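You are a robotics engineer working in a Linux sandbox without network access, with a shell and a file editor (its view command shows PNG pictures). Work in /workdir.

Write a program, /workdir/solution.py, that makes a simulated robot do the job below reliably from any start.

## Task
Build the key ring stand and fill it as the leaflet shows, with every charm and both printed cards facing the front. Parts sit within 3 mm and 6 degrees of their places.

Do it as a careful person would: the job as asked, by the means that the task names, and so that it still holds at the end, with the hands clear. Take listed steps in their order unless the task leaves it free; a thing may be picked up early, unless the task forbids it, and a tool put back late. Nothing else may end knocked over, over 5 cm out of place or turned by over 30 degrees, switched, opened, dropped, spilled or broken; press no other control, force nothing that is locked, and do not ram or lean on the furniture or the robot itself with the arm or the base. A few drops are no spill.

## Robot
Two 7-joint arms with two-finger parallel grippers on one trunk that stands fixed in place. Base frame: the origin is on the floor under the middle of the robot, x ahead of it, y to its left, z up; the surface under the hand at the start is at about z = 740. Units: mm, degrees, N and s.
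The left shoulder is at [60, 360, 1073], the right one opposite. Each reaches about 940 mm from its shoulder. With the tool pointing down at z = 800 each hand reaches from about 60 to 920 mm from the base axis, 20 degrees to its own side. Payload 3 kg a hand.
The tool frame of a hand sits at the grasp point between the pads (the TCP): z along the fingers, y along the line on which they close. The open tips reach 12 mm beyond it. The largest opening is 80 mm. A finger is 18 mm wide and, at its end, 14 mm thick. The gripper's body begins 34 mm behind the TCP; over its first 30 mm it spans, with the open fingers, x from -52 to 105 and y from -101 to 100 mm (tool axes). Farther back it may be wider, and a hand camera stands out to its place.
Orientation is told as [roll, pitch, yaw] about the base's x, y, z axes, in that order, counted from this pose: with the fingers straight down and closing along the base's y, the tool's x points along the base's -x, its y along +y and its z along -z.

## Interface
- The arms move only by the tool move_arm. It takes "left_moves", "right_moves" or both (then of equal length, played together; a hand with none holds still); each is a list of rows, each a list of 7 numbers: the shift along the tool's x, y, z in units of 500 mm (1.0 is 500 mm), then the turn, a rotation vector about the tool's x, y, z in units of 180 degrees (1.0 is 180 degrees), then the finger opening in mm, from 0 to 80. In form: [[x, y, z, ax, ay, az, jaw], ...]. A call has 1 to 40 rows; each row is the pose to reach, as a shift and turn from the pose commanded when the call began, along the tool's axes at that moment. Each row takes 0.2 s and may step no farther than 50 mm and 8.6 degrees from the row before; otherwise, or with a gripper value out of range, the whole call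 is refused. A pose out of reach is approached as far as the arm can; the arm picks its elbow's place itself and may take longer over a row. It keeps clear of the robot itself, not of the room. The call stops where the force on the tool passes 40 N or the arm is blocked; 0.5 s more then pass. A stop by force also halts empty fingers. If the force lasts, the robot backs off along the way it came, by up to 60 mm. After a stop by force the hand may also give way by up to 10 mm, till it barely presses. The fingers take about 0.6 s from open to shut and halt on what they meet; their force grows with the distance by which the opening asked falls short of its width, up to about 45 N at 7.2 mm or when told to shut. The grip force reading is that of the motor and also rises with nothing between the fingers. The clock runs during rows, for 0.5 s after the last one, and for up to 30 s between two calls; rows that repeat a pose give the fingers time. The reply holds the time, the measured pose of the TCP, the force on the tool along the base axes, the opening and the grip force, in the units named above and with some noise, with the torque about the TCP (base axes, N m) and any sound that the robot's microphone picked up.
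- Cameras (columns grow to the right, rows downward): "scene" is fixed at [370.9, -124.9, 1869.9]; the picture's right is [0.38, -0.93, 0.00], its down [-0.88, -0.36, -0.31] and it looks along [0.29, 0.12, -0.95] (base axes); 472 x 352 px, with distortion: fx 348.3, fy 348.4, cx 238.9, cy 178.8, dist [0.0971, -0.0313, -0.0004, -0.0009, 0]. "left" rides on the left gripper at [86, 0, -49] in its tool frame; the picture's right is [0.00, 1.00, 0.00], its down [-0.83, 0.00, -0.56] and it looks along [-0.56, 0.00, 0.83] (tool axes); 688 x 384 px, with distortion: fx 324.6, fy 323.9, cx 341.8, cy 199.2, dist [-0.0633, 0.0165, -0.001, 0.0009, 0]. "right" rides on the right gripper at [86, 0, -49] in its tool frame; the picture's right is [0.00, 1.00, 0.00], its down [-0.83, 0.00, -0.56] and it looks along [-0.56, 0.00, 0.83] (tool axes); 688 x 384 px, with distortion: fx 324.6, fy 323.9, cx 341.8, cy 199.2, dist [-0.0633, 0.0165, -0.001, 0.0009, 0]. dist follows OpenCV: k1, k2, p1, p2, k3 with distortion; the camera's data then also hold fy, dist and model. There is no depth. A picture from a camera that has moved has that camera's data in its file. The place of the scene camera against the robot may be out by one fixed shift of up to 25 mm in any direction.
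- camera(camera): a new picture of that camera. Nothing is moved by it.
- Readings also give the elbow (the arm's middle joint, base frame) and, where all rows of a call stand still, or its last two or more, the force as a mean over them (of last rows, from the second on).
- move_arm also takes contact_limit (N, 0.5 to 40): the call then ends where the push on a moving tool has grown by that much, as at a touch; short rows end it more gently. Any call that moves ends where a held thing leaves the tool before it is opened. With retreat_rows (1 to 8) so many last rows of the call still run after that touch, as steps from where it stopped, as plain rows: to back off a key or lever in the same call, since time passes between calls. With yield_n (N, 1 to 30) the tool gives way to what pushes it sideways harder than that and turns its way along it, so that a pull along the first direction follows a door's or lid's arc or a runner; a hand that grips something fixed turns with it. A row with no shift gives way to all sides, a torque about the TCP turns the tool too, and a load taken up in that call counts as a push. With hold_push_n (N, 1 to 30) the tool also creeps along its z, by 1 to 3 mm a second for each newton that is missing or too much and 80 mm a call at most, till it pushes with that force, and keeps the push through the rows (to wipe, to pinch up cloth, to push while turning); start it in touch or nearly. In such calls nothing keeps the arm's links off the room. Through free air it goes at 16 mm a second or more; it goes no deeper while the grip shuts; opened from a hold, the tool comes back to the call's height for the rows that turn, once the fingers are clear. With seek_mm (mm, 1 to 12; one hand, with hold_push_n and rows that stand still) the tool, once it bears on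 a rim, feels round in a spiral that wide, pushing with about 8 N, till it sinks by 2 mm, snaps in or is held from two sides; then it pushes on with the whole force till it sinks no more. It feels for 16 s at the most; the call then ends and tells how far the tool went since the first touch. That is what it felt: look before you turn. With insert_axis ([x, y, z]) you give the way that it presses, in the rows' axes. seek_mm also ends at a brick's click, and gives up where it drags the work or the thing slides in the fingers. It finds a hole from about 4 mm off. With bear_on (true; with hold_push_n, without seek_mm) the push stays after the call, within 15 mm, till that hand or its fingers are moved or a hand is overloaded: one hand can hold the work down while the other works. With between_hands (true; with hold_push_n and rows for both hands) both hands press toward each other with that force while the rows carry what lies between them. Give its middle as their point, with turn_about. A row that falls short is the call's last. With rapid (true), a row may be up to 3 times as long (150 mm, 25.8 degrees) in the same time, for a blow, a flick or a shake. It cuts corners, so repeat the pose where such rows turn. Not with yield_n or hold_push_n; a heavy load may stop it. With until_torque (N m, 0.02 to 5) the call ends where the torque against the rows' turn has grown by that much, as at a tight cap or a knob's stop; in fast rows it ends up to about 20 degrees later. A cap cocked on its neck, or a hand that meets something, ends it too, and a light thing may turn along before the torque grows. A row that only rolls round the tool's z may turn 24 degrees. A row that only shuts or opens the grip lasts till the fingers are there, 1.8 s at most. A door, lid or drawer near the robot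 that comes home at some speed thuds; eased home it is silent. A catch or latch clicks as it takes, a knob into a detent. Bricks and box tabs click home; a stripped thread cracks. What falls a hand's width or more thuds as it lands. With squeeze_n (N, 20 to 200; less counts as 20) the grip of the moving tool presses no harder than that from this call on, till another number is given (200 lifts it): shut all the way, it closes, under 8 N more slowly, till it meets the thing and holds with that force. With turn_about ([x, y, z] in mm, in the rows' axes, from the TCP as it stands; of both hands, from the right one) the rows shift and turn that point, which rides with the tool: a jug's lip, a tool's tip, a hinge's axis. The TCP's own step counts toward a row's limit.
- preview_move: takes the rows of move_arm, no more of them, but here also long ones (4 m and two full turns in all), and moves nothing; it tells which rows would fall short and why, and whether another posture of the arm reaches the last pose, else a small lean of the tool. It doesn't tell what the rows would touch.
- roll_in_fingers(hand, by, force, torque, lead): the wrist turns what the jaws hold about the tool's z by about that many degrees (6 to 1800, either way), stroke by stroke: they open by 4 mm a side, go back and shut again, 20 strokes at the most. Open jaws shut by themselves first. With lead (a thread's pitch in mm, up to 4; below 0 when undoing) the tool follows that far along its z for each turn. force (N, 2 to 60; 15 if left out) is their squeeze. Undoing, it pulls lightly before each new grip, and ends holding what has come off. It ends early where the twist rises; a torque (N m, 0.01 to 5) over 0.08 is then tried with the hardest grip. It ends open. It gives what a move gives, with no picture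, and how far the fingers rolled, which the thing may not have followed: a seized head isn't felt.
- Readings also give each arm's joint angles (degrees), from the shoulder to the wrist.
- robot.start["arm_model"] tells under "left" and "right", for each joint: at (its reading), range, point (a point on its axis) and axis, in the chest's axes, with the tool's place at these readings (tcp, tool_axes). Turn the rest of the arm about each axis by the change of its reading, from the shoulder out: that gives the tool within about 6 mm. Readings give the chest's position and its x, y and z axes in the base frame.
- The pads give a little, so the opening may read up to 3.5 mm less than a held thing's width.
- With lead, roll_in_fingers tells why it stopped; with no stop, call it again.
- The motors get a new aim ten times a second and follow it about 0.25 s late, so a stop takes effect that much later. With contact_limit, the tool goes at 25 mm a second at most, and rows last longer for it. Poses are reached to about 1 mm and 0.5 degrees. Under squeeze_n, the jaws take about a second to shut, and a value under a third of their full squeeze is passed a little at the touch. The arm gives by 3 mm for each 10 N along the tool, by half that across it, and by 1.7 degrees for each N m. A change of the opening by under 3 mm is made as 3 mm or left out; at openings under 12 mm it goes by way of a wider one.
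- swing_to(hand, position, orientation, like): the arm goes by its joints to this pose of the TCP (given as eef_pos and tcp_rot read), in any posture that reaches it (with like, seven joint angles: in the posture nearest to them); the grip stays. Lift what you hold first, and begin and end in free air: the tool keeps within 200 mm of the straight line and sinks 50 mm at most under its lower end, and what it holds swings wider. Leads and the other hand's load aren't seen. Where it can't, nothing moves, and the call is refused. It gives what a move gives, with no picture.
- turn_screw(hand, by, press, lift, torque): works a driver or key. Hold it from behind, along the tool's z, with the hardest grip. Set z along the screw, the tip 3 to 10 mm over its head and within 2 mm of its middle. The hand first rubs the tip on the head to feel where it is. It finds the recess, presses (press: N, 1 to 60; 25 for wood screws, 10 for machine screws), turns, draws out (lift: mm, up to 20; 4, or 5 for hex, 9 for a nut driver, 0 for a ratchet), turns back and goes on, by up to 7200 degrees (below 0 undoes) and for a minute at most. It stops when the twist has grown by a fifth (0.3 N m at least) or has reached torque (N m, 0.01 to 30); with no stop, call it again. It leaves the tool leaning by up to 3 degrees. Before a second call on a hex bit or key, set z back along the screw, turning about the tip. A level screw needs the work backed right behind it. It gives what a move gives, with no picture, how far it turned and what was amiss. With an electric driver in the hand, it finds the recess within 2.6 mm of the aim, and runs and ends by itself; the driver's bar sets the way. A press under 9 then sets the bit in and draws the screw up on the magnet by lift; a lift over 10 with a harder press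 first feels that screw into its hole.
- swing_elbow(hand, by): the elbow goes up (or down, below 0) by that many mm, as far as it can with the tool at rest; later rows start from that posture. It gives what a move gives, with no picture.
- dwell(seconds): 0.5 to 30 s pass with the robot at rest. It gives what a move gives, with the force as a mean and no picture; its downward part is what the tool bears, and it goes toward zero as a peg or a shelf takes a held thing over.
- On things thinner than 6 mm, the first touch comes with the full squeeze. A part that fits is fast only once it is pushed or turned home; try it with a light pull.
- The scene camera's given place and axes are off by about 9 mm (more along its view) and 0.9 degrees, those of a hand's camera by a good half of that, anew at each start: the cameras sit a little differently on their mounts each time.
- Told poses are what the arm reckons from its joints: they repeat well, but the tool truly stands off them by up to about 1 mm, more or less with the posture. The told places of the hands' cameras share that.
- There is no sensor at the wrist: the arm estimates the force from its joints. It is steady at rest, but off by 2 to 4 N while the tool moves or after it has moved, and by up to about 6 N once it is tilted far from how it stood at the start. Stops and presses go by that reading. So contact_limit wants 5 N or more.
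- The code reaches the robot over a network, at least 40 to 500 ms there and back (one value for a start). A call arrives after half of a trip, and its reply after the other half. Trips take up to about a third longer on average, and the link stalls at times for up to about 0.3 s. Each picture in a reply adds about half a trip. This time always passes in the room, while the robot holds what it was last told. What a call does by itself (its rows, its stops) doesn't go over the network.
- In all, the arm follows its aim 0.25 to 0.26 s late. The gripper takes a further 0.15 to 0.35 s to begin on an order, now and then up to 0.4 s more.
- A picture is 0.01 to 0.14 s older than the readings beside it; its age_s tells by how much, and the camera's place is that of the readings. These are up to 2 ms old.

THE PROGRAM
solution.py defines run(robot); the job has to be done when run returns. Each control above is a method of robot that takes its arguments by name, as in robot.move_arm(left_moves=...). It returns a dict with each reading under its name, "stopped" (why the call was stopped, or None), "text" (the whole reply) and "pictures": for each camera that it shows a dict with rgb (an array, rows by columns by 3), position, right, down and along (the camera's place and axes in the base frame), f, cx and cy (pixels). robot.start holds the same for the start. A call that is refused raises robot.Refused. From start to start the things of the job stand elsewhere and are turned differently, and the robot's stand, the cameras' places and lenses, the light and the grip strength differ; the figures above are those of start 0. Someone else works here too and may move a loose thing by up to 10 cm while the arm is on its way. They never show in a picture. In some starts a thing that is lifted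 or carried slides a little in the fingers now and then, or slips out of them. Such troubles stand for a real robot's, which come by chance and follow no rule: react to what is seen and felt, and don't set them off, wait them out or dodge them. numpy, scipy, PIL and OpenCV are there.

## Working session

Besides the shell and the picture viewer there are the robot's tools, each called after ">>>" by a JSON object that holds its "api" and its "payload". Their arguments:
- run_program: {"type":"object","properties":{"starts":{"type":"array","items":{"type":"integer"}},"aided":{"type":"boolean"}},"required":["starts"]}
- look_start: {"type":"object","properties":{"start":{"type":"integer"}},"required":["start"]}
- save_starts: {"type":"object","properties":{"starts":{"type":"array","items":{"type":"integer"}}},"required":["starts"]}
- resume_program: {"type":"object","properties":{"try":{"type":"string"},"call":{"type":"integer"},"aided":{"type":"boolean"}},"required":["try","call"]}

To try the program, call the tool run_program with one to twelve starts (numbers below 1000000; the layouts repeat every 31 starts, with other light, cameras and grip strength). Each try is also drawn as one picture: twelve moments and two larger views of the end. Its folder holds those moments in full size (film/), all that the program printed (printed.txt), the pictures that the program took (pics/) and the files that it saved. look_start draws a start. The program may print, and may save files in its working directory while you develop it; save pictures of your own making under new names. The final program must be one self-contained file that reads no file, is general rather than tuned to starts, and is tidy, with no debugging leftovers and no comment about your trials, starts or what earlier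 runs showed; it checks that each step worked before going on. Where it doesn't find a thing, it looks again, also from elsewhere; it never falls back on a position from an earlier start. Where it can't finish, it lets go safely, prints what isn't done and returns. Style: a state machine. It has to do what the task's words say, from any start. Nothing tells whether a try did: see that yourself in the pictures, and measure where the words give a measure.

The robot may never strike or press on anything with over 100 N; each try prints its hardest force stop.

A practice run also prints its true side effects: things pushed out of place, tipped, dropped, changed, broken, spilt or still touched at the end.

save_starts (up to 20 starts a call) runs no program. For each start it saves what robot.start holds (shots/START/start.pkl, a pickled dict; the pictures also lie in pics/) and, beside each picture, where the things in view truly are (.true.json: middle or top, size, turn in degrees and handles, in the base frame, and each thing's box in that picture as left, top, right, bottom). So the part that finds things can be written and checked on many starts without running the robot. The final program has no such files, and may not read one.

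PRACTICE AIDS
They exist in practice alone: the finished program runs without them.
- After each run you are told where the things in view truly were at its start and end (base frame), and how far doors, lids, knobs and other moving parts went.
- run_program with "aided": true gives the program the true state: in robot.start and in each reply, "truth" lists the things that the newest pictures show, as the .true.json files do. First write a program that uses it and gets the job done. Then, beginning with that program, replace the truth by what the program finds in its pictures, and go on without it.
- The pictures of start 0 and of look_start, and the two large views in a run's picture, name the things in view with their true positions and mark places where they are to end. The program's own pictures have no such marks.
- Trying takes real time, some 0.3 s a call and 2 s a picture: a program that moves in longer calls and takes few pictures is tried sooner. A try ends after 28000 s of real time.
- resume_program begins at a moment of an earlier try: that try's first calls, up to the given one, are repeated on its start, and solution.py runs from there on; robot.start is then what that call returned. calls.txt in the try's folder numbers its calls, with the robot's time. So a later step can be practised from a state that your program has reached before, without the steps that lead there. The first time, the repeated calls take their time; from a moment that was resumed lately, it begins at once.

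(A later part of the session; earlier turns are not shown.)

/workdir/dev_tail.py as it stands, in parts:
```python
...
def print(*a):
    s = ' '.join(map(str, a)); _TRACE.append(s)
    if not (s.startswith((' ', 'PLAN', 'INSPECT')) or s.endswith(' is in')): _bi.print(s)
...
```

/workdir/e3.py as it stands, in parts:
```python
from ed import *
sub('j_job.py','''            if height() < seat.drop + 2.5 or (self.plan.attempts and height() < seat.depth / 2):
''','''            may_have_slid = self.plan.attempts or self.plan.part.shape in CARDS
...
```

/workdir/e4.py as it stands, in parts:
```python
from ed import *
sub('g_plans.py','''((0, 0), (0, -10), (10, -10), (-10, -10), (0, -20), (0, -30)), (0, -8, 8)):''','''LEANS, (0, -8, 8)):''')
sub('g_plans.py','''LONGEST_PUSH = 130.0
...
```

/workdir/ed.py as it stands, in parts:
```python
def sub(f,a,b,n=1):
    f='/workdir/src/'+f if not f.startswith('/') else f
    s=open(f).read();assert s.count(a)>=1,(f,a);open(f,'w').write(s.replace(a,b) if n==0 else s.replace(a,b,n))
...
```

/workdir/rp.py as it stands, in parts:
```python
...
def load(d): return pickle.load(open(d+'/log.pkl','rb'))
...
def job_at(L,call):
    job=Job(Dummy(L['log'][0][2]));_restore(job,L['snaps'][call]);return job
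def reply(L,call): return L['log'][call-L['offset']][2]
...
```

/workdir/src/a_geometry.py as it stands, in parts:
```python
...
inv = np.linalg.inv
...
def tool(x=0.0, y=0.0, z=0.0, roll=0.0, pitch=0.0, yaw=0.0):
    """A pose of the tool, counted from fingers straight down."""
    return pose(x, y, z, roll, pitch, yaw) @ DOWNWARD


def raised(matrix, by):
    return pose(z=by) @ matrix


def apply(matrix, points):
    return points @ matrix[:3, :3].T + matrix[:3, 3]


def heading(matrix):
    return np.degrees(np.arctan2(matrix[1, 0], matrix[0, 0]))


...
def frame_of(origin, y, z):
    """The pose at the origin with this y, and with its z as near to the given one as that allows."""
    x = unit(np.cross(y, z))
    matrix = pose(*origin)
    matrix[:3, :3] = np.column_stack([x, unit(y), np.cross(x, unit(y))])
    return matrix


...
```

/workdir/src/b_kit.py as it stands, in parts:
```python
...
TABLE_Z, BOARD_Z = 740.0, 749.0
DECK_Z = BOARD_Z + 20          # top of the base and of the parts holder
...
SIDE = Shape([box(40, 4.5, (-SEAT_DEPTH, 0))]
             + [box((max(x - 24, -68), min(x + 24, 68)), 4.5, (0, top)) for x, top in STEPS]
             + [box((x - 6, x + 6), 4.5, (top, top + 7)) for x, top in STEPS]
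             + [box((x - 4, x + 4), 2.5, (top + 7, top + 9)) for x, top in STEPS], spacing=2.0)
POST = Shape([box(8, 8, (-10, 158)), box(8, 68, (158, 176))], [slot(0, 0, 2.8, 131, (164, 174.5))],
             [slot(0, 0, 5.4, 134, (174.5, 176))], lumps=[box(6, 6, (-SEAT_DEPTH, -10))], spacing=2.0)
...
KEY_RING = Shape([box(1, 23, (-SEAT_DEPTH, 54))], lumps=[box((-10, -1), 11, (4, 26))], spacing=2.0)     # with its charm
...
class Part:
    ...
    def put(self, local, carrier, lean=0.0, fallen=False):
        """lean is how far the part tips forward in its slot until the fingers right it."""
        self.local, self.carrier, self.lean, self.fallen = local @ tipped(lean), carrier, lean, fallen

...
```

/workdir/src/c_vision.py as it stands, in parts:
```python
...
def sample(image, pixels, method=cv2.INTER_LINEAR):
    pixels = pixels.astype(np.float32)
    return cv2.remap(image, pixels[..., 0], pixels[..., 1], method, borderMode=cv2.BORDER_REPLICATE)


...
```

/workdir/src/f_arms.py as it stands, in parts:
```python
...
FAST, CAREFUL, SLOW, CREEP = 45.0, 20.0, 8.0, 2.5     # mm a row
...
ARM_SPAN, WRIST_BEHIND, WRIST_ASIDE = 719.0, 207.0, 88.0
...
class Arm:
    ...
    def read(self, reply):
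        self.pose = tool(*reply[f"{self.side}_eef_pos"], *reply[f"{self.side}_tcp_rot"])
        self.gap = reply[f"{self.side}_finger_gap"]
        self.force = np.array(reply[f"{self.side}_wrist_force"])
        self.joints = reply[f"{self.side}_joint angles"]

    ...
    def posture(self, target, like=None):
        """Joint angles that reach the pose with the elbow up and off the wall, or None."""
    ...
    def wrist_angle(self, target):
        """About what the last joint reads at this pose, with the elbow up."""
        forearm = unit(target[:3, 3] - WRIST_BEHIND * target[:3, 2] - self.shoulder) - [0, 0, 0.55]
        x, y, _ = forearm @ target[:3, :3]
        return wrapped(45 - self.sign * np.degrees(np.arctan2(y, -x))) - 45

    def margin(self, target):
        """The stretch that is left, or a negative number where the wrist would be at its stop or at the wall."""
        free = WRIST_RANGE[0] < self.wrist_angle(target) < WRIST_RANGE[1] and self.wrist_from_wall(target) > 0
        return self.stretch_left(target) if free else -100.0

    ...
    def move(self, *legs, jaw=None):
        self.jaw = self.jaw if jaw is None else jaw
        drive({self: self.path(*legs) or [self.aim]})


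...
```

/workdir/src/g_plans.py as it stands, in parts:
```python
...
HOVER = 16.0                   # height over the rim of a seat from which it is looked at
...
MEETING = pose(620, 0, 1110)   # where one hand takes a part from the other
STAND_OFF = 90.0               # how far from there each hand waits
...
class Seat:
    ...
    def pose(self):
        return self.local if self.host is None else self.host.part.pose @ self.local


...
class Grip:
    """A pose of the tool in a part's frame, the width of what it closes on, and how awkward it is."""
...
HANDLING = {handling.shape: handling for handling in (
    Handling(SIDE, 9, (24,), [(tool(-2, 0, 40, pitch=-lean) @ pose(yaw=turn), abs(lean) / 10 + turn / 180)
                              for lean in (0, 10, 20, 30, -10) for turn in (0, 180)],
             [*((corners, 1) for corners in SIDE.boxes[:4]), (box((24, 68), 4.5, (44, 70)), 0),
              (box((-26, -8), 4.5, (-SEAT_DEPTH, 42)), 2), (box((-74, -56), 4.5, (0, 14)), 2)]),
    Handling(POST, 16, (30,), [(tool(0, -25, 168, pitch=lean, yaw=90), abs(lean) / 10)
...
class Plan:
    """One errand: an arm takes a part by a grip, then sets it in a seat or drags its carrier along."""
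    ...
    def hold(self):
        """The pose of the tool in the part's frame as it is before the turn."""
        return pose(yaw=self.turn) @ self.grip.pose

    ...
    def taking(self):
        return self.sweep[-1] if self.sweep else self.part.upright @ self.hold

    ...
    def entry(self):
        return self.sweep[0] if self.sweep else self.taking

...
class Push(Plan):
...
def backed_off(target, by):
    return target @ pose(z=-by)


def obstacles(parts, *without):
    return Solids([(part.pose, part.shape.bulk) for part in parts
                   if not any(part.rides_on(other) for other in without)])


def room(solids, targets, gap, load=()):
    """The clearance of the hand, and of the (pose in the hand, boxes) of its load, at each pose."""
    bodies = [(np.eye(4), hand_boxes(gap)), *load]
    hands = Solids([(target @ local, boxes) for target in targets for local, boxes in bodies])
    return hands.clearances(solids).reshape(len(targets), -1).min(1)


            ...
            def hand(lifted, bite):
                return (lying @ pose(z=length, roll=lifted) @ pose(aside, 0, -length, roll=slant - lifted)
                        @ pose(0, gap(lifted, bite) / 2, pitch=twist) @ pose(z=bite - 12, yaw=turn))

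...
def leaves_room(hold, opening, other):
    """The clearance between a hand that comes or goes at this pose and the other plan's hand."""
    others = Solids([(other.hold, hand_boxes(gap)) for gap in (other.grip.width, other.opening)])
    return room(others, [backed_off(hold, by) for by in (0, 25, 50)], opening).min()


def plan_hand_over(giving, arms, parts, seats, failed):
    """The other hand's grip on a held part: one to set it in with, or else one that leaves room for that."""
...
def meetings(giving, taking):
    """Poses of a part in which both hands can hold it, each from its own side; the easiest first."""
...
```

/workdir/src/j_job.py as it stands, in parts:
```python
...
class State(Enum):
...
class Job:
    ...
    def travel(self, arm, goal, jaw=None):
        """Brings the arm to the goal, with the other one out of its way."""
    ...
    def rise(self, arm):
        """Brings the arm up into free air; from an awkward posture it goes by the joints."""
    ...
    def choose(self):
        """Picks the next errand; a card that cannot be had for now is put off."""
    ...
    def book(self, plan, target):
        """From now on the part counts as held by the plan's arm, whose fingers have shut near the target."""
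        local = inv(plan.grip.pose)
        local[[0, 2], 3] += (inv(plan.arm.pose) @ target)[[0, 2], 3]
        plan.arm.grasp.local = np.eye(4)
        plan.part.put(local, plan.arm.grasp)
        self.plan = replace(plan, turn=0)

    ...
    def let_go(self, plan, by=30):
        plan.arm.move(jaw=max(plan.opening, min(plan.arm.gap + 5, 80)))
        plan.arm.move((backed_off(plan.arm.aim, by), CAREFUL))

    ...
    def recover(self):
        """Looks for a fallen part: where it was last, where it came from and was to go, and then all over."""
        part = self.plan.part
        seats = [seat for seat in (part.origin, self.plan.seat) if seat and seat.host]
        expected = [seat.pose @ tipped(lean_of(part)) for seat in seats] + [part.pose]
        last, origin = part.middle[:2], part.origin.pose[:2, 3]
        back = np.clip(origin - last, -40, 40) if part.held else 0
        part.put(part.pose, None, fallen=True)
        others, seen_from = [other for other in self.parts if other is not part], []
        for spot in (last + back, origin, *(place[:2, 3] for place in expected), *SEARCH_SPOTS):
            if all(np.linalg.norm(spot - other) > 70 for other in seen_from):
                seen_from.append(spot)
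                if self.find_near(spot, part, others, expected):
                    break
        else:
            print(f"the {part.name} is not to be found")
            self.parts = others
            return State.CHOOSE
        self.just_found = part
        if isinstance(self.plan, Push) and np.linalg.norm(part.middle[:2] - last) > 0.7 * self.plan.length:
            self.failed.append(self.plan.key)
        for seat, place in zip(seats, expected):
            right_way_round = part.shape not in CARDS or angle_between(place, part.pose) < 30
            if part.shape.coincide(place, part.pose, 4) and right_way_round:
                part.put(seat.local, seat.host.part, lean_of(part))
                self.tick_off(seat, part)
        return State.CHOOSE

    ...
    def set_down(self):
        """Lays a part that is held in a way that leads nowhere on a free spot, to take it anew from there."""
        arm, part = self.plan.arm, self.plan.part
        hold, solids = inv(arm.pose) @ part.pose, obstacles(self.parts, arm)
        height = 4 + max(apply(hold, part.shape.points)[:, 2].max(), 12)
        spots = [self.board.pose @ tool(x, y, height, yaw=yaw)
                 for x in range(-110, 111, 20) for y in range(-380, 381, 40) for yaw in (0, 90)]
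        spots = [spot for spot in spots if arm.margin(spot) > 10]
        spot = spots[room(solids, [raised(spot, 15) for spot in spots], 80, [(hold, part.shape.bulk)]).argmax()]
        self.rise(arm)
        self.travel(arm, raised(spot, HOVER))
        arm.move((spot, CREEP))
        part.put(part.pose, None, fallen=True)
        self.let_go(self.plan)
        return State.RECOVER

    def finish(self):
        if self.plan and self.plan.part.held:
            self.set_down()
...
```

```bash
cd /workdir && cat > t80.py <<'E'
from rp import *
import time
L=load('runs/049_start228')
job=job_at(L,102)
job.choose()
plan=job.plan;arm=plan.arm;part=plan.part
print(arm.side,np.round(plan.grip.pose,2),plan.opening)
arm.pose=arm.aim=plan.taking
job.book(plan,plan.taking)
arm.pose=arm.aim=raised(plan.taking,28)
giving=replace(job.plan,grip=Grip(inv(part.pose)@arm.pose,plan.grip.width,0))
due=[s for s in job.due() if s.wants=='side']
t=time.time();taking=plan_hand_over(giving,job.arms,job.parts,due,[]);print(time.time()-t)
print(np.round(taking.hold,2))
print(len(list(meetings(giving,taking))))
left, right = sorted((giving, taking), key=lambda plan: -plan.arm.sign)
wrists = [backed_off(plan.hold, WRIST_BEHIND)[:3, 3] for plan in (left, right)]
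print(wrists)
middle = (left.hold + right.hold)[:3, 3] / 2
between = frame_of(middle, wrists[0] - wrists[1], (wrists[0] + wrists[1]) / 2 - middle + [1e-3, 2e-3, 3e-3])
for pitch, yaw in itertools.product(range(-180, 180, 20), (0, -20, 20)):
    place = MEETING @ pose(yaw=yaw) @ pose(pitch=pitch) @ inv(between)
    hands = [(plan.arm, place @ backed_off(plan.hold, by)) for plan in (left, right) for by in (0, STAND_OFF)]
    print(pitch,yaw,[(round(a.margin(h)),round(a.wrist_angle(h)),round(h[0,2],2),round(h[2,2],2)) for a,h in hands[::2]], [None if (p:=a.posture(h)) is None else int(p[5]) for a,h in hands] if all(h[0,2]>-.3 and h[2,2]<.3 for a,h in hands) else '')
E
python t80.py
```

```text
right [[  1.    0.   -0.  -17. ]
 [ -0.    0.   -1.    9.5]
 [  0.    1.    0.   15. ]
 [  0.    0.    0.    1. ]] 66.0
0.6008210182189941
[[ 0.87  0.   -0.5  45.6 ]
 [ 0.    1.    0.    0.  ]
 [ 0.5   0.    0.87 -0.87]
 [ 0.    0.    0.    1.  ]]
1
[array([ 149.1 ,    0.  , -180.13]), array([-17. , 216.5,  15. ])]
-180 0 [(208, -34, np.float64(-0.1), np.float64(0.65)), (200, -73, np.float64(0.1), np.float64(0.76))] 
-180 -20 [(145, -23, np.float64(-0.35), np.float64(0.65)), (240, -89, np.float64(0.31), np.float64(0.76))] 
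-180 20 [(257, -48, np.float64(0.17), np.float64(0.65)), (148, -59, np.float64(-0.13), np.float64(0.76))] 
-160 0 [(253, -18, np.float64(0.13), np.float64(0.65)), (239, -61, np.float64(0.35), np.float64(0.68))] 
-160 -20 [(198, -5, np.float64(-0.13), np.float64(0.65)), (265, -80, np.float64(0.55), np.float64(0.68))] 
-160 20 [(286, -35, np.float64(0.38), np.float64(0.65)), (197, -45, np.float64(0.11), np.float64(0.68))] 
-140 0 [(287, -4, np.float64(0.34), np.float64(0.56)), (265, -49, np.float64(0.56), np.float64(0.52))] 
-140 -20 [(243, 11, np.float64(0.07), np.float64(0.56)), (280, -72, np.float64(0.75), np.float64(0.52))] 
-140 20 [(304, -24, np.float64(0.58), np.float64(0.56)), (234, -31, np.float64(0.31), np.float64(0.52))] 
-120 0 [(302, 12, np.float64(0.52), np.float64(0.41)), (273, -37, np.float64(0.7), np.float64(0.29))] 
-120 -20 [(271, 29, np.float64(0.23), np.float64(0.41)), (282, -68, np.float64(0.88), np.float64(0.29))] 
-120 20 [(306, -15, np.float64(0.74), np.float64(0.41)), (256, -15, np.float64(0.44), np.float64(0.29))] 
-100 0 [(300, 31, np.float64(0.63), np.float64(0.21)), (269, -18, np.float64(0.76), np.float64(0.04))] [None, None, None, None]
-100 -20 [(281, 50, np.float64(0.33), np.float64(0.21)), (279, -67, np.float64(0.94), np.float64(0.04))] [72, 82, None, None]
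-100 20 [(290, -7, np.float64(0.84), np.float64(0.21)), (267, 8, np.float64(0.5), np.float64(0.04))] [None, None, 55, 63]
-80 0 [(293, 60, np.float64(0.66), np.float64(-0.02)), (283, 26, np.float64(0.73), np.float64(-0.23))] [None, None, None, None]
-80 -20 [(275, 75, np.float64(0.36), np.float64(-0.02)), (290, -81, np.float64(0.91), np.float64(-0.23))] [56, 66, None, None]
-80 20 [(285, 1, np.float64(0.88), np.float64(-0.02)), (270, 41, np.float64(0.46), np.float64(-0.23))] [None, None, 39, 47]
-60 0 [(286, 106, np.float64(0.61), np.float64(-0.24)), (286, 96, np.float64(0.61), np.float64(-0.46))] [26, 33, 11, 16]
-60 -20 [(257, 105, np.float64(0.32), np.float64(-0.24)), (295, -160, np.float64(0.79), np.float64(-0.46))] [46, 56, 7, -23]
-60 20 [(292, 14, np.float64(0.83), np.float64(-0.24)), (259, 76, np.float64(0.35), np.float64(-0.46))] [None, None, 33, 41]
-40 0 [(-100, -214, np.float64(0.49), np.float64(-0.44)), (-100, 125, np.float64(0.41), np.float64(-0.64))] [None, None, 18, 28]
-40 -20 [(-100, 132, np.float64(0.21), np.float64(-0.44)), (284, -191, np.float64(0.61), np.float64(-0.64))] [None, None, -6, None]
-40 20 [(285, -169, np.float64(0.72), np.float64(-0.44)), (229, 102, np.float64(0.17), np.float64(-0.64))] [-23, 3, 40, 50]
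-20 0 [(232, -190, np.float64(0.32), np.float64(-0.58)), (-100, -221, np.float64(0.17), np.float64(-0.75))] [None, None, None, None]
-20 -20 [(-100, -206, np.float64(0.04), np.float64(-0.58)), (259, -194, np.float64(0.38), np.float64(-0.75))] [None, None, 14, None]
-20 20 [(264, -162, np.float64(0.55), np.float64(-0.58)), (-100, 120, np.float64(-0.06), np.float64(-0.75))] [9, 18, 59, 71]
0 0 [(190, -174, np.float64(0.1), np.float64(-0.65)), (-100, -211, np.float64(-0.1), np.float64(-0.76))] [48, 58, None, None]
0 -20 [(131, -189, np.float64(-0.17), np.float64(-0.65)), (228, -191, np.float64(0.13), np.float64(-0.76))] [67, 79, 39, 51]
0 20 [(236, -154, np.float64(0.35), np.float64(-0.65)), (-100, 133, np.float64(-0.31), np.float64(-0.76))] 
20 0 [(147, -161, np.float64(-0.13), np.float64(-0.65)), (-100, -201, np.float64(-0.35), np.float64(-0.68))] 
20 -20 [(80, -174, np.float64(-0.38), np.float64(-0.65)), (195, -186, np.float64(-0.11), np.float64(-0.68))] 
20 20 [(207, -147, np.float64(0.13), np.float64(-0.65)), (-100, -215, np.float64(-0.55), np.float64(-0.68))] 
40 0 [(109, -149, np.float64(-0.34), np.float64(-0.56)), (96, -190, np.float64(-0.56), np.float64(-0.52))] 
40 -20 [(36, -161, np.float64(-0.58), np.float64(-0.56)), (166, -179, np.float64(-0.31), np.float64(-0.52))] 
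40 20 [(181, -138, np.float64(-0.07), np.float64(-0.56)), (-100, -202, np.float64(-0.75), np.float64(-0.52))] 
60 0 [(82, -137, np.float64(-0.52), np.float64(-0.41)), (68, -178, np.float64(-0.7), np.float64(-0.29))] 
60 -20 [(3, -147, np.float64(-0.74), np.float64(-0.41)), (147, -169, np.float64(-0.44), np.float64(-0.29))] 
60 20 [(162, -129, np.float64(-0.23), np.float64(-0.41)), (-9, -188, np.float64(-0.88), np.float64(-0.29))] 
80 0 [(68, -123, np.float64(-0.63), np.float64(-0.21)), (55, -162, np.float64(-0.76), np.float64(-0.04))] 
80 -20 [(-14, -131, np.float64(-0.84), np.float64(-0.21)), (138, -158, np.float64(-0.5), np.float64(-0.04))] 
80 20 [(153, -118, np.float64(-0.33), np.float64(-0.21)), (-24, -170, np.float64(-0.94), np.float64(-0.04))] 
100 0 [(69, -107, np.float64(-0.66), np.float64(0.02)), (60, -144, np.float64(-0.73), np.float64(0.23))] 
100 -20 [(-14, -113, np.float64(-0.88), np.float64(0.02)), (142, -145, np.float64(-0.46), np.float64(0.23))] 
100 20 [(156, -105, np.float64(-0.36), np.float64(0.02)), (-17, -147, np.float64(-0.91), np.float64(0.23))] 
120 0 [(87, -89, np.float64(-0.61), np.float64(0.24)), (81, -124, np.float64(-0.61), np.float64(0.46))] 
120 -20 [(6, -91, np.float64(-0.83), np.float64(0.24)), (157, -130, np.float64(-0.35), np.float64(0.46))] 
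120 20 [(170, -91, np.float64(-0.32), np.float64(0.24)), (8, -120, np.float64(-0.79), np.float64(0.46))] 
140 0 [(119, -70, np.float64(-0.49), np.float64(0.44)), (115, -104, np.float64(-0.41), np.float64(0.64))] 
140 -20 [(42, -67, np.float64(-0.72), np.float64(0.44)), (181, -115, np.float64(-0.17), np.float64(0.64))] 
140 20 [(194, -76, np.float64(-0.21), np.float64(0.44)), (48, -95, np.float64(-0.61), np.float64(0.64))] 
160 0 [(161, -51, np.float64(-0.32), np.float64(0.58)), (156, -87, np.float64(-0.17), np.float64(0.75))] 
160 -20 [(90, -43, np.float64(-0.55), np.float64(0.58)), (211, -101, np.float64(0.06), np.float64(0.75))] 
160 20 [(224, -62, np.float64(-0.04), np.float64(0.58)), (97, -75, np.float64(-0.38), np.float64(0.75))] 
```

```bash
cd /workdir && sed -n 100,118p runs/049_start228/calls.txt | cut -c1-260; grep -n -i "refus" runs/049_start228/trace.txt | head; sed -n 1,80p dev_tail.py
```

```text
100 159.8 s move_arm
101 161.0 s dwell
102 161.2 s camera
103 176.3 s move_arm
104 177.5 s dwell
105 177.7 s camera
106 179.6 s move_arm
107 181.4 s move_arm
108 183.1 s move_arm
109 190.1 s move_arm
110 205.8 s move_arm
111 208.1 s move_arm
112 210.0 s move_arm
113 211.4 s move_arm
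114 216.3 s move_arm
115 217.5 s dwell
116 217.7 s camera
117 220.9 s move_arm
118 222.1 s dwell


# ================= development wrapper =================
import pickle as _pickle, base64 as _b64, time as _time, traceback as _tb
np.set_printoptions(precision=2, suppress=True, linewidth=200)
import builtins as _bi
_TRACE = []
def print(*a):
    s = ' '.join(map(str, a)); _TRACE.append(s)
    if not (s.startswith((' ', 'PLAN', 'INSPECT')) or s.endswith(' is in')): _bi.print(s)
_SHAPES = {k: v for k, v in globals().items() if isinstance(v, Shape)}
class _Logged:
    def __init__(s, robot, start):
        s.robot, s.start, s.log, s.t, s.last = robot, start, [('start', None, start)], 0, 'left'
        s.Refused = robot.Refused
    def err(s, a, r, rows):
        arm = getattr(s.job, a); T = tool(*r[a + '_eef_pos'], *r[a + '_tcp_rot']); aim = arm.aim
        if rows: aim = aim @ from_vector(np.array(rows[-1][:6]) * np.repeat([500, 180], 3))
        return np.r_[(T - aim)[:3, 3], to_vector(T @ inv(aim))[3:]].round(1)
    def __getattr__(s, name):
        def call(**k):
            r = getattr(s.robot, name)(**k); s.log.append((name, k, r)); s.t = r.get('time', s.t)
            if name != 'camera':
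                side = [a for a in ('left', 'right') if a + '_moves' in k] or [k.get('hand', 'left')]
                if name == 'dwell': side = [s.last]
                s.last = side[-1]
                a = side[0]; rows = k.get(a + '_moves', [])
                snd = [l for l in r['text'].split('\n') if 'sound' in l.lower() or 'reach' in l.lower()]
                print(f"    #{len(s.log)-1+_OFFSET} {s.t:.0f}s {name[:4]} {''.join(x[0] for x in side)} n{len(rows)}", np.array(r[a + '_eef_pos']), 'e', s.err(a, r, rows), 'F', np.array(r[a + '_wrist_force']).round(1),
                      'gap', r[a + '_finger_gap'], r[a + '_grasp_force'], r['stopped'] or '', *snd)
            else:
                print(f"    #{len(s.log)-1+_OFFSET} cam {k['camera']}")
            return r
        return call
def _snapshot(job):
    def ref(c):
        if c is None: return None
        for a in job.arms:
            if c is a.grasp: return a.side
        return job.parts.index(c)
    simple = {k: v for k, v in vars(job).items() if isinstance(v, (int, float, bool, str, np.ndarray, type(None)))}
    return dict(parts=[(p.name, [k for k, v in _SHAPES.items() if v is p.shape][0], p.local, ref(p.carrier), p.lean) for p in job.parts],
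                seats={s.label: ref(s.part) if s.part in job.parts else 0 for s in job.seats if s.part}, fallen=[p.fallen for p in job.parts],
                origins=[p.origin and (p.origin.local, p.origin.host and ref(p.origin.host.part)) for p in job.parts], found=[ref(p) for p in [job.just_found] if p], simple=simple, rack_shifts=job.rack_shifts[:],
                arms=[{k: v for k, v in vars(a).items() if isinstance(v, (int, float, np.ndarray))} for a in job.arms])
def _restore(job, snap):
    job.parts = [Part(n, _SHAPES[s], np.eye(4)) for n, s, *_ in snap['parts']]
    for p, (n, s, local, c, lean) in zip(job.parts, snap['parts']):
        p.local, p.lean, p.carrier = local, lean, None if c is None else job.parts[c]
    vars(job).update(snap['simple']); job.rack_shifts = snap.get('rack_shifts', [(-35, 0)] * snap['simple'].get('rack_drawn', 0))[:]
    job.base = job.parts[0]; job.rack = [p for p in job.parts if p.shape is RACK][0]
    job.board = next((p for p in job.parts if p.shape is BOARD), None) or Part('board', BOARD, levelled(job.rack) @ RACK_TO_BOARD)
    job.seats = leaflet(job.base)
    if isinstance(snap['seats'], list):
        old = [s.label for s in job.seats[:8]] + [f'{c} key ring in row {r}' for c, r in zip('yellow blue red white red red white white blue blue yellow yellow'.split(), '111123322332')]
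        snap = dict(snap, seats={l: k for l, k in zip(old, snap['seats']) if k is not None})
    for s in job.seats: s.part = job.parts[snap['seats'][s.label]] if s.label in snap['seats'] else None
    for p, f, o in zip(job.parts, snap.get('fallen', []), snap.get('origins', [])):
        p.fallen = f; p.origin = o and Seat('former place', p.name, o[0], None if o[1] is None else Seat('', '', None, part=job.parts[o[1]]))
    job.just_found = next((job.parts[k] for k in snap.get('found', [])), None); job.holder = [p for p in job.parts if p.shape is HOLDER][0]
    for a, d in zip(job.arms, snap['arms']): vars(a).update(d)
    if job.board not in job.parts: job.parts.insert(1, job.board)
    job.table = next((p for p in job.parts if p.shape is TABLE), None)
    if not job.table:
        r = job.rack.pose; job.table = Part('table', TABLE, pose(505.7 + 50 * (r[0, 3] > 728), 580 + 50 * round((r[1, 3] - 270) / 50), TABLE_Z)); job.parts.insert(1, job.table)
        job.left.wall = job.table.pose[1, 3]
_fit, _support = fit, support
def fit(pictures, parts, doubts, *a, **k):
    before = {p: p.pose for p in doubts}
    r = _fit(pictures, parts, doubts, *a, **k)
    if _VERBOSE[0]:
        for p in doubts: print('      fit', p.name, to_vector(inv(before[p]) @ p.pose))
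    return r
def support(pictures, parts, wanted, *a, **k):
    r = _support(pictures, parts, wanted, *a, **k)
    if _VERBOSE[0]: print('      support', wanted[0].name, np.round(r, 2))
    return r
_astray = Job.astray
def _astray2(self, picture, parts):
    if len(parts) > 1:
```

```bash
cd /workdir && cat > t81.py <<'E'
from rp import *
import time,random
L=load('runs/049_start228')
job=job_at(L,102)
def meet2(giving,taking,yaws,rolls,enough=3):
    left, right = sorted((giving, taking), key=lambda plan: -plan.arm.sign)
    wrists = [backed_off(plan.hold, WRIST_BEHIND)[:3, 3] for plan in (left, right)]
    middle = (left.hold + right.hold)[:3, 3] / 2
    between = frame_of(middle, wrists[0] - wrists[1], (wrists[0] + wrists[1]) / 2 - middle + [1e-3, 2e-3, 3e-3])
    found = []
    for pitch, yaw, roll in itertools.product(range(-180, 180, 20), yaws, rolls):
        place = MEETING @ pose(yaw=yaw) @ pose(roll=roll) @ pose(pitch=pitch) @ inv(between)
        hands = [(plan.arm, place @ backed_off(plan.hold, by)) for plan in (left, right) for by in (0, STAND_OFF)]
        if all(arm.margin(hand) > 10 and hand[0, 2] > -0.3 and hand[2, 2] < 0.3 for arm, hand in hands):
            found.append((sum(hand[2, 2] - hand[0, 2] for arm, hand in hands) + abs(yaw) / 40, place, hands))
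    n=0
    for _, place, hands in sorted(found, key=lambda entry: entry[0]):
        if all((p:=arm.posture(hand)) is not None and p[5] > 20 for arm, hand in hands):
            n+=1
            if n>=enough: break
    return n
random.seed(1)
for shape in (SIDE,POST,KEY_RING):
    part=next(p for p in job.parts if p.shape is shape)
    G=HANDLING[shape].free_grips
    res=[];t=time.time()
    while len(res)<14:
        a,b=random.sample(job.arms,2)
        g=Plan(a,part,(x:=random.choice(G)),x.width+12);k=Plan(b,part,(x:=random.choice(G)),x.width+12)
        if min(leaves_room(k.hold,k.opening,g),leaves_room(g.hold,g.opening,k))<4: continue
        res.append((meet2(g,k,(0,-20,20),(0,)),meet2(g,k,(0,-20,20),(-25,25)),meet2(g,k,(-40,40),(0,))))
    print(part.name,res,time.time()-t,flush=True)
E
timeout 200 python t81.py
```

```text
side [(3, 3, 1), (3, 3, 0), (3, 3, 3), (3, 3, 0), (3, 3, 2), (3, 3, 0), (3, 3, 3), (3, 3, 0), (2, 3, 1), (3, 3, 0), (3, 3, 0), (3, 3, 0), (3, 3, 0), (3, 3, 3)] 26.623449325561523
post [(3, 3, 0), (3, 3, 3), (3, 3, 1), (3, 3, 3), (3, 3, 0), (3, 3, 0), (3, 3, 3), (3, 3, 3), (3, 3, 0), (3, 3, 0), (3, 0, 0), (3, 3, 0), (2, 3, 3), (3, 3, 3)] 31.27349066734314
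blue [(3, 3, 0), (3, 3, 3), (3, 3, 0), (3, 2, 0), (3, 3, 0), (3, 3, 0), (3, 3, 3), (3, 3, 0), (3, 3, 0), (3, 3, 0), (3, 0, 0), (3, 3, 3), (3, 0, 0), (3, 0, 0)] 24.090773820877075
```

```bash
cd /workdir && rm -rf src_bak_049 && cp -r src src_bak_049 && cat ed.py && python - <<'E'
from ed import *
sub('g_plans.py','''    for pitch, yaw in itertools.product(range(-180, 180, 20), (0, -20, 20)):
        place = MEETING @ pose(yaw=yaw) @ pose(pitch=pitch) @ inv(between)
''','''    for pitch, yaw, roll in itertools.product(range(-180, 180, 20), (0, -20, 20), (0, -25, 25)):
        place = MEETING @ pose(yaw=yaw, roll=roll) @ pose(pitch=pitch) @ inv(between)
''')
sub('g_plans.py','''            found.append((sum(hand[2, 2] - hand[0, 2] for arm, hand in hands) + abs(yaw) / 40, place, hands))
    for _, place, hands in sorted(found, key=lambda entry: entry[0]):
        postures = [arm.posture(hand) for arm, hand in hands]
        if all(posture is not None and posture[5] > 20 for posture in postures):
''','''            effort = sum(hand[2, 2] - hand[0, 2] for arm, hand in hands) + abs(yaw) / 40 + abs(roll) / 3
            found.append((effort, place, hands))
    for _, place, hands in sorted(found, key=lambda entry: entry[0]):
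        postures = (arm.posture(hand) for arm, hand in hands)
        if all(posture is not None and posture[5] > 20 for posture in postures):
''')
E
grep -n "^def pose" -A12 src/a_geometry.py
cat > t82.py <<'E'
from rp import *
import time
L=load('runs/049_start228')
job=job_at(L,102)
job.choose()
plan=job.plan;arm=plan.arm;part=plan.part
for c in (107,):
    arm.read(reply(L,c))
job.book(plan,plan.taking)
arm.read(reply(L,108));arm.aim=arm.pose
giving=replace(job.plan,grip=Grip(inv(part.pose)@arm.pose,plan.grip.width,0))
due=[s for s in job.due() if s.wants=='side']
failed=[]
for k in range(3):
    taking=plan_hand_over(giving,job.arms,job.parts,due,failed);failed.append(taking.key)
    t=time.time();M=list(meetings(giving,taking))
    print(np.round(taking.hold[:3,2:].T,2).ravel(),len(M),time.time()-t)
    for place in M[:3]:
        print('   ',[(np.round((place@p.hold)[:3,2],2),p.arm.posture(place@p.hold).round()) for p in (giving,taking)])
E
python t82.py
```

```text
def sub(f,a,b,n=1):
    f='/workdir/src/'+f if not f.startswith('/') else f
    s=open(f).read();assert s.count(a)>=1,(f,a);open(f,'w').write(s.replace(a,b) if n==0 else s.replace(a,b,n))
def between(f,a,b,new):
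    f='/workdir/src/'+f;s=open(f).read();i=s.index(a);j=s.index(b,i);open(f,'w').write(s[:i]+new+s[j:])
22:def pose(x=0.0, y=0.0, z=0.0, roll=0.0, pitch=0.0, yaw=0.0):
23-    matrix = np.eye(4)
24-    matrix[:3, :3] = Rotation.from_euler("xyz", [roll, pitch, yaw], degrees=True).as_matrix()
25-    matrix[:3, 3] = x, y, z
26-    return matrix
27-
28-
29-def from_vector(vector):
30-    """The pose made of a shift and a rotation vector."""
31-    matrix = pose(*vector[:3])
32-    matrix[:3, :3] = Rotation.from_rotvec(vector[3:], degrees=True).as_matrix()
33-    return matrix
34-
[-0.5   0.    0.87 45.6   0.   -0.87] 2 3.6482656002044678
    [(array([ 0.13,  0.64, -0.76]), array([ -11.,    5.,   40.,  118.,   46.,   39., -201.])), (array([-0.17, -0.74, -0.65]), array([   4.,   20.,   18.,   94.,   47.,   67., -191.]))]
    [(array([-0.15,  0.9 , -0.4 ]), array([  3.,  16.,  16., 109.,  71.,  67.,  98.])), (array([ 0.45, -0.3 , -0.84]), array([  16.,    4.,   15.,  116.,    2.,   28., -136.]))]
[-0.5   0.    0.87 45.6   0.   -0.87] 6 3.0731890201568604
    [(array([ 0.13,  0.64, -0.76]), array([ -11.,    5.,   40.,  118.,   46.,   39., -201.])), (array([-0.17, -0.74, -0.65]), array([  4.,  20.,  18.,  94.,  47.,  67., -11.]))]
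    [(array([ 0.49,  0.15, -0.86]), array([  17.,    2.,   15.,  122.,  -19.,   27., -172.])), (array([ 0.17, -0.98, -0.08]), array([  4.,  13.,  14., 116., 102.,  64., -71.]))]
    [(array([-0.15,  0.9 , -0.4 ]), array([  3.,  16.,  16., 109.,  71.,  67.,  98.])), (array([ 0.45, -0.3 , -0.84]), array([ 16.,   4.,  15., 116.,   2.,  28.,  44.]))]
[ -0.71   0.     0.71  29.71   0.   -12.71] 3 4.58056116104126
    [(array([ 0.24,  0.89, -0.39]), array([ 10.,   8.,  15., 119.,  92.,  44.,  84.])), (array([ 0.25, -0.45, -0.86]), array([  14.,    5.,   16.,  112.,   23.,   39., -176.]))]
    [(array([-0.08,  0.92, -0.39]), array([  3.,  16.,  17., 109.,  73.,  63.,  86.])), (array([ 0.38, -0.33, -0.86]), array([  16.,    3.,   16.,  116.,    8.,   31., -145.]))]
    [(array([-0.29,  0.28, -0.92]), array([  14.,   22.,   13.,   85.,   18.,   83., -193.])), (array([-0.19, -0.95, -0.23]), array([   4.,   20.,   12.,  104.,   77.,   78., -192.]))]
```

```bash
cd /workdir && python - <<'E'
from ed import *
between('j_job.py','''        hold, solids = inv(arm.pose) @ part.pose, obstacles(self.parts, arm)
''','''        part.put(part.pose, None, fallen=True)
        self.let_go(self.plan)
        return State.RECOVER

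    def finish''','''        hold, solids = inv(arm.pose) @ part.pose, obstacles(self.parts, arm)
        height, load = 4 + max(apply(hold, part.shape.points)[:, 2].max(), 12), [(hold, part.shape.bulk)]
        for floor in (BOARD_Z, DECK_Z, DECK_Z + 45):
            spots = [self.board.pose @ tool(x, y, floor - BOARD_Z + height, yaw=yaw)
                     for x in range(-110, 111, 20) for y in range(-380, 381, 40) for yaw in (0, 90)]
            spots = [spot for spot in spots if arm.margin(spot) > 10]
            clear = room(solids, spots, arm.gap + 12, load) > 2
            if clear.any():
                break
        spot = spots[(room(solids, [raised(spot, 15) for spot in spots], 80, load) + 100 * clear).argmax()]
        self.rise(arm)
        self.travel(arm, raised(spot, HOVER))
        arm.move((spot, CREEP))
        arm.aim = arm.pose
''')
E
cat > t83.py <<'E'
from rp import *
import time
L=load('runs/049_start228')
job=job_at(L,102)
job.choose()
plan=job.plan;arm=plan.arm;part=plan.part
arm.read(reply(L,107))
job.book(plan,plan.taking)
arm.read(reply(L,108));arm.aim=arm.pose
job.rise=lambda a:None
def tr(a,g,jaw=None): print(g); raise SystemExit
job.travel=tr
for p in job.parts:
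    if p.carrier is None: print(p.name,p.pose[:3,3],heading(p.pose))
job.set_down()
E
time python t83.py; cat mk.py; cat h1.py
```

```text
base [659.36  -8.28 768.4 ] -2.2583313131695704
parts holder [ 795.17 -320.42  768.69] 0.1418099950316382
card rack [701.4  269.53 768.  ] 0.17026884002662135
rail [ 684.48 -325.37  773.06] 0.2340136601941834
rail [ 629.33 -325.68  773.24] 0.13185180887767334
rail [ 572.36 -325.62  773.11] 0.22552517587375415
board [708.99 -30.54 747.63] 0.03672702027680499
table [505.76 579.54 740.48] 0.11221421008404356
[[   0.     -1.      0.    779.22]
 [  -1.     -0.     -0.   -410.42]
 [   0.     -0.     -1.    802.11]
 [   0.      0.      0.      1.  ]]
"""mk.py [final] | [stop N] [resume RUNDIR CALL] [hook FILE]"""
import sys,glob,pickle,base64
src=''.join(open(f).read() for f in sorted(glob.glob('/workdir/src/[a-y]_*.py')))
a=sys.argv[1:]
if 'final' not in a:
    cfg=''
    if 'stop' in a: cfg+=f"_STOP_AFTER = {a[a.index('stop')+1]}\n"
    if 'hook' in a: cfg+=open(a[a.index('hook')+1]).read()+'\n'
    if 'resume' in a:
        d,c=a[a.index('resume')+1:][:2];L=pickle.load(open(d+'/log.pkl','rb'))
        print('snapshots at',list(L['snaps']))
        st=dict(L['log'][0][2]);st['pictures']={k:{kk:vv for kk,vv in v.items() if kk!='rgb'} for k,v in st['pictures'].items()}
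        if 'scene' in a: L['snaps'][int(c)]=pickle.load(open(a[a.index('scene')+1],'rb'))[1]
        cfg+='_RESUME = %r\n'%base64.b64encode(pickle.dumps(dict(start=st,snap=L['snaps'][int(c)],call=int(c)))).decode()
    src+=open('/workdir/dev_tail.py').read().replace('#CONFIG\n',cfg)
open('/workdir/solution.py','w').write(src)
def _drop(job, R, row):
    """practice only: opens the fingers in the given row of the carry"""
    arm, seat, part = job.plan.arm, job.plan.seat, job.plan.part
    goal = raised(seat.pose @ inv(arm.grasp.local @ part.local), seat.depth + HOVER)
    path = arm.path(*plan_route(arm, job.parts, goal, arm.gap))[:row + 4]
    rows = [[*map(float, to_vector(inv(arm.aim) @ t) / np.repeat([500, 180], 3)), 0.0 if k < row else float(job.plan.opening)] for k, t in enumerate(path)]
    arm.read(R.move_arm(**{arm.side + '_moves': rows})); arm.aim = path[-1]
    arm.move(jaw=0)
    print('DROPPED', part.name, 'row', row, 'at', path[min(row + 1, len(path) - 1)][:3, 3].round())
    raise Stopped('artificial drop')
def _HOOK(job, R):
    rng = np.random.default_rng(_SEED + int(R.start['left_eef_pos'][0] * 10))
    inner = job.set_in; dropped = []
    which = _WHICH(rng)
    def set_in():
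        part = job.plan.part
        if part in dropped or not which(part, len(dropped)): return inner()
        dropped.append(part)
        _drop(job, R, int(rng.integers(*_ROWS)))
    job.set_in = set_in

_HOOK0 = _HOOK
def _HOOK(job, R):
    _HOOK0(job, R)
    inner = job.choose
    def choose():
        if all(s.part or s.put_off for s in job.seats[:7]) and not any(p.fallen and p.shape is not SIGN for p in job.parts): return None
        return inner()
    job.choose = choose
_SEED=11;_ROWS=(0,8);MOST_SETBACKS=25
def _WHICH(rng):
    u={}
    return lambda part,n: part.shape is SIGN or (part.shape in (SIDE,POST,RAIL) and u.setdefault(id(part),rng.random())<0.5)
real	0m2.358s
user	0m2.320s
sys	0m0.236s
```

```bash
cd /workdir && grep -n "_STOP_AFTER" -B2 -A4 dev_tail.py | head -40; python mk.py stop 4
```

```text
96-    print('      colour', ring.name, colour.round(3)); _sort_out(self, ring, colour)
97-Job.sort_out = _sort_out2
98:_VERBOSE = [False]; _OFFSET = 0; _RESUME = None; _STOP_AFTER = None; _HOOK = None
99-#CONFIG
100-def run(robot):
101-    global _OFFSET
102-    snaps = {}
--
117-                    except Exception as e: print('no snapshot', e)
118-                    count[0] += 1
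119:                    if _STOP_AFTER and count[0] > _STOP_AFTER: return None
120-                print(f"  [{name}]")
121-                r = f()
122-                if name == 'recover':
123-                    p = job.plan.part; print('FOUND', p.name, 'fallen' if p.fallen else 'seated', p.middle.round(), 'x', p.pose[:3, 0], 'z', p.pose[:3, 2])
```

>>> {"api": "run_program", "payload": {"starts": [228]}}

```text
start 228: the program ran to its end; ended at 154 s after 100 calls; force stops 0; side effects: none; picture: runs/050_start228/film.png
truly, at the start (base frame, mm): key ring stand base middle [705.0, -56.0, 759.0], turned 5.0 degrees; stepped side middle [795.0, -230.0, 802.0], turned -90.0 degrees; stepped side middle [795.0, -300.0, 802.0], turned -90.0 degrees; slotted rail middle [572.0, -325.0, 761.0], turned -90.0 degrees; slotted rail middle [629.0, -325.0, 761.0], turned -90.0 degrees; slotted rail middle [686.0, -325.0, 761.0], turned -90.0 degrees; carded pig key ring middle [659.0, 238.0, 791.0], turned -90.0 degrees; carded pig key ring middle [584.0, 302.0, 791.0], turned -90.0 degrees; carded pig key ring middle [734.0, 366.0, 791.0], turned -90.0 degrees; carded bear key ring middle [584.0, 174.0, 791.0], turned -90.0 degrees; carded bear key ring middle [734.0, 238.0, 791.0], turned -90.0 degrees; carded bear key ring middle [659.0, 366.0, 791.0], turned -90.0 degrees; carded cat key ring middle [584.0, 366.0, 791.0], turned -90.0 degrees; carded cat key ring middle [659.0, 174.0, 791.0], turned -90.0 degrees; carded cat key ring middle [734.0, 302.0, 791.0], turned -90.0 degrees; carded frog key ring middle [659.0, 302.0, 791.0], turned -90.0 degrees
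truly, at the end (base frame, mm): key ring stand base middle [660.0, -8.0, 759.0], turned -94.0 degrees; stepped side middle [665.0, 77.0, 802.0], turned -94.0 degrees; stepped side middle [655.0, -93.0, 802.0], turned -94.0 degrees; slotted rail middle [572.0, -325.0, 761.0], turned -90.0 degrees; slotted rail middle [629.0, -325.0, 761.0], turned -90.0 degrees; slotted rail middle [686.0, -325.0, 761.0], turned -90.0 degrees; carded pig key ring middle [658.0, 238.0, 791.0], turned -90.0 degrees; carded pig key ring middle [584.0, 302.0, 791.0], turned -90.0 degrees; carded bear key ring middle [583.0, 174.0, 791.0], turned -90.0 degrees; carded bear key ring middle [733.0, 238.0, 791.0], turned -90.0 degrees; carded bear key ring middle [659.0, 366.0, 791.0], turned -90.0 degrees; carded cat key ring middle [584.0, 366.0, 791.0], turned -90.0 degrees; carded cat key ring middle [658.0, 174.0, 791.0], turned -90.0 degrees; carded frog key ring middle [659.0, 302.0, 791.0], turned -90.0 degrees; carded frog key ring middle [733.0, 174.0, 791.0], turned -90.0 degrees; carded frog key ring middle [583.0, 238.0, 791.0], turned -90.0 degrees
not done: rail 1, rail 2, rail 3, sign, price card, white key ring in row 1, red key ring in row 1, yellow key ring in row 1, blue key ring in row 1, red key ring in row 2, red key ring in row 3, white key ring in row 3, white key ring in row 2, blue key ring in row 2, blue key ring in row 3, yellow key ring in row 3, yellow key ring in row 2
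END 153.7
```

```bash
cd /workdir && python mk.py resume runs/049_start228 102 stop 2
```

```text
snapshots at [25, 44, 66, 83, 102, 269]
```

>>> {"api": "resume_program", "payload": {"try": "049_start228", "call": 102}}

```text
start 228: the program ran to its end; ended at 283 s after 71 calls; force stops 0; side effects: none; picture: runs/051_start228/film.png
truly, at the start (base frame, mm): key ring stand base middle [705.0, -56.0, 759.0], turned 5.0 degrees; stepped side middle [795.0, -230.0, 802.0], turned -90.0 degrees; stepped side middle [795.0, -300.0, 802.0], turned -90.0 degrees; slotted rail middle [572.0, -325.0, 761.0], turned -90.0 degrees; slotted rail middle [629.0, -325.0, 761.0], turned -90.0 degrees; slotted rail middle [686.0, -325.0, 761.0], turned -90.0 degrees; carded pig key ring middle [659.0, 238.0, 791.0], turned -90.0 degrees; carded pig key ring middle [584.0, 302.0, 791.0], turned -90.0 degrees; carded pig key ring middle [734.0, 366.0, 791.0], turned -90.0 degrees; carded bear key ring middle [584.0, 174.0, 791.0], turned -90.0 degrees; carded bear key ring middle [734.0, 238.0, 791.0], turned -90.0 degrees; carded bear key ring middle [659.0, 366.0, 791.0], turned -90.0 degrees; carded cat key ring middle [584.0, 366.0, 791.0], turned -90.0 degrees; carded cat key ring middle [659.0, 174.0, 791.0], turned -90.0 degrees; carded cat key ring middle [734.0, 302.0, 791.0], turned -90.0 degrees; carded frog key ring middle [659.0, 302.0, 791.0], turned -90.0 degrees
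truly, at the end (base frame, mm): key ring stand base middle [660.0, -8.0, 759.0], turned -92.0 degrees; stepped side middle [664.0, 77.0, 802.0], turned -92.0 degrees; stepped side middle [657.0, -93.0, 802.0], turned -92.0 degrees; slotted rail middle [612.0, -7.0, 795.0], turned -92.0 degrees; slotted rail middle [629.0, -325.0, 761.0], turned -90.0 degrees; slotted rail middle [684.0, -325.0, 761.0], turned -90.0 degrees; carded pig key ring middle [658.0, 238.0, 791.0], turned -90.0 degrees; carded pig key ring middle [584.0, 302.0, 791.0], turned -90.0 degrees; carded bear key ring middle [583.0, 174.0, 791.0], turned -90.0 degrees; carded bear key ring middle [733.0, 238.0, 791.0], turned -90.0 degrees; carded cat key ring middle [658.0, 174.0, 791.0], turned -90.0 degrees; carded frog key ring middle [733.0, 174.0, 791.0], turned -90.0 degrees; carded frog key ring middle [583.0, 238.0, 791.0], turned -90.0 degrees; sign post middle [742.0, -11.0, 849.0], turned 88.0 degrees; orange price card middle [815.0, 185.0, 776.0], turned -90.0 degrees; key ring ware board middle [710.0, -30.0, 744.0], turned -90.0 degrees
not done: rail 2, rail 3, sign, price card, white key ring in row 1, red key ring in row 1, yellow key ring in row 1, blue key ring in row 1, red key ring in row 2, red key ring in row 3, white key ring in row 3, white key ring in row 2, blue key ring in row 2, blue key ring in row 3, yellow key ring in row 3, yellow key ring in row 2
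END 282.4
```

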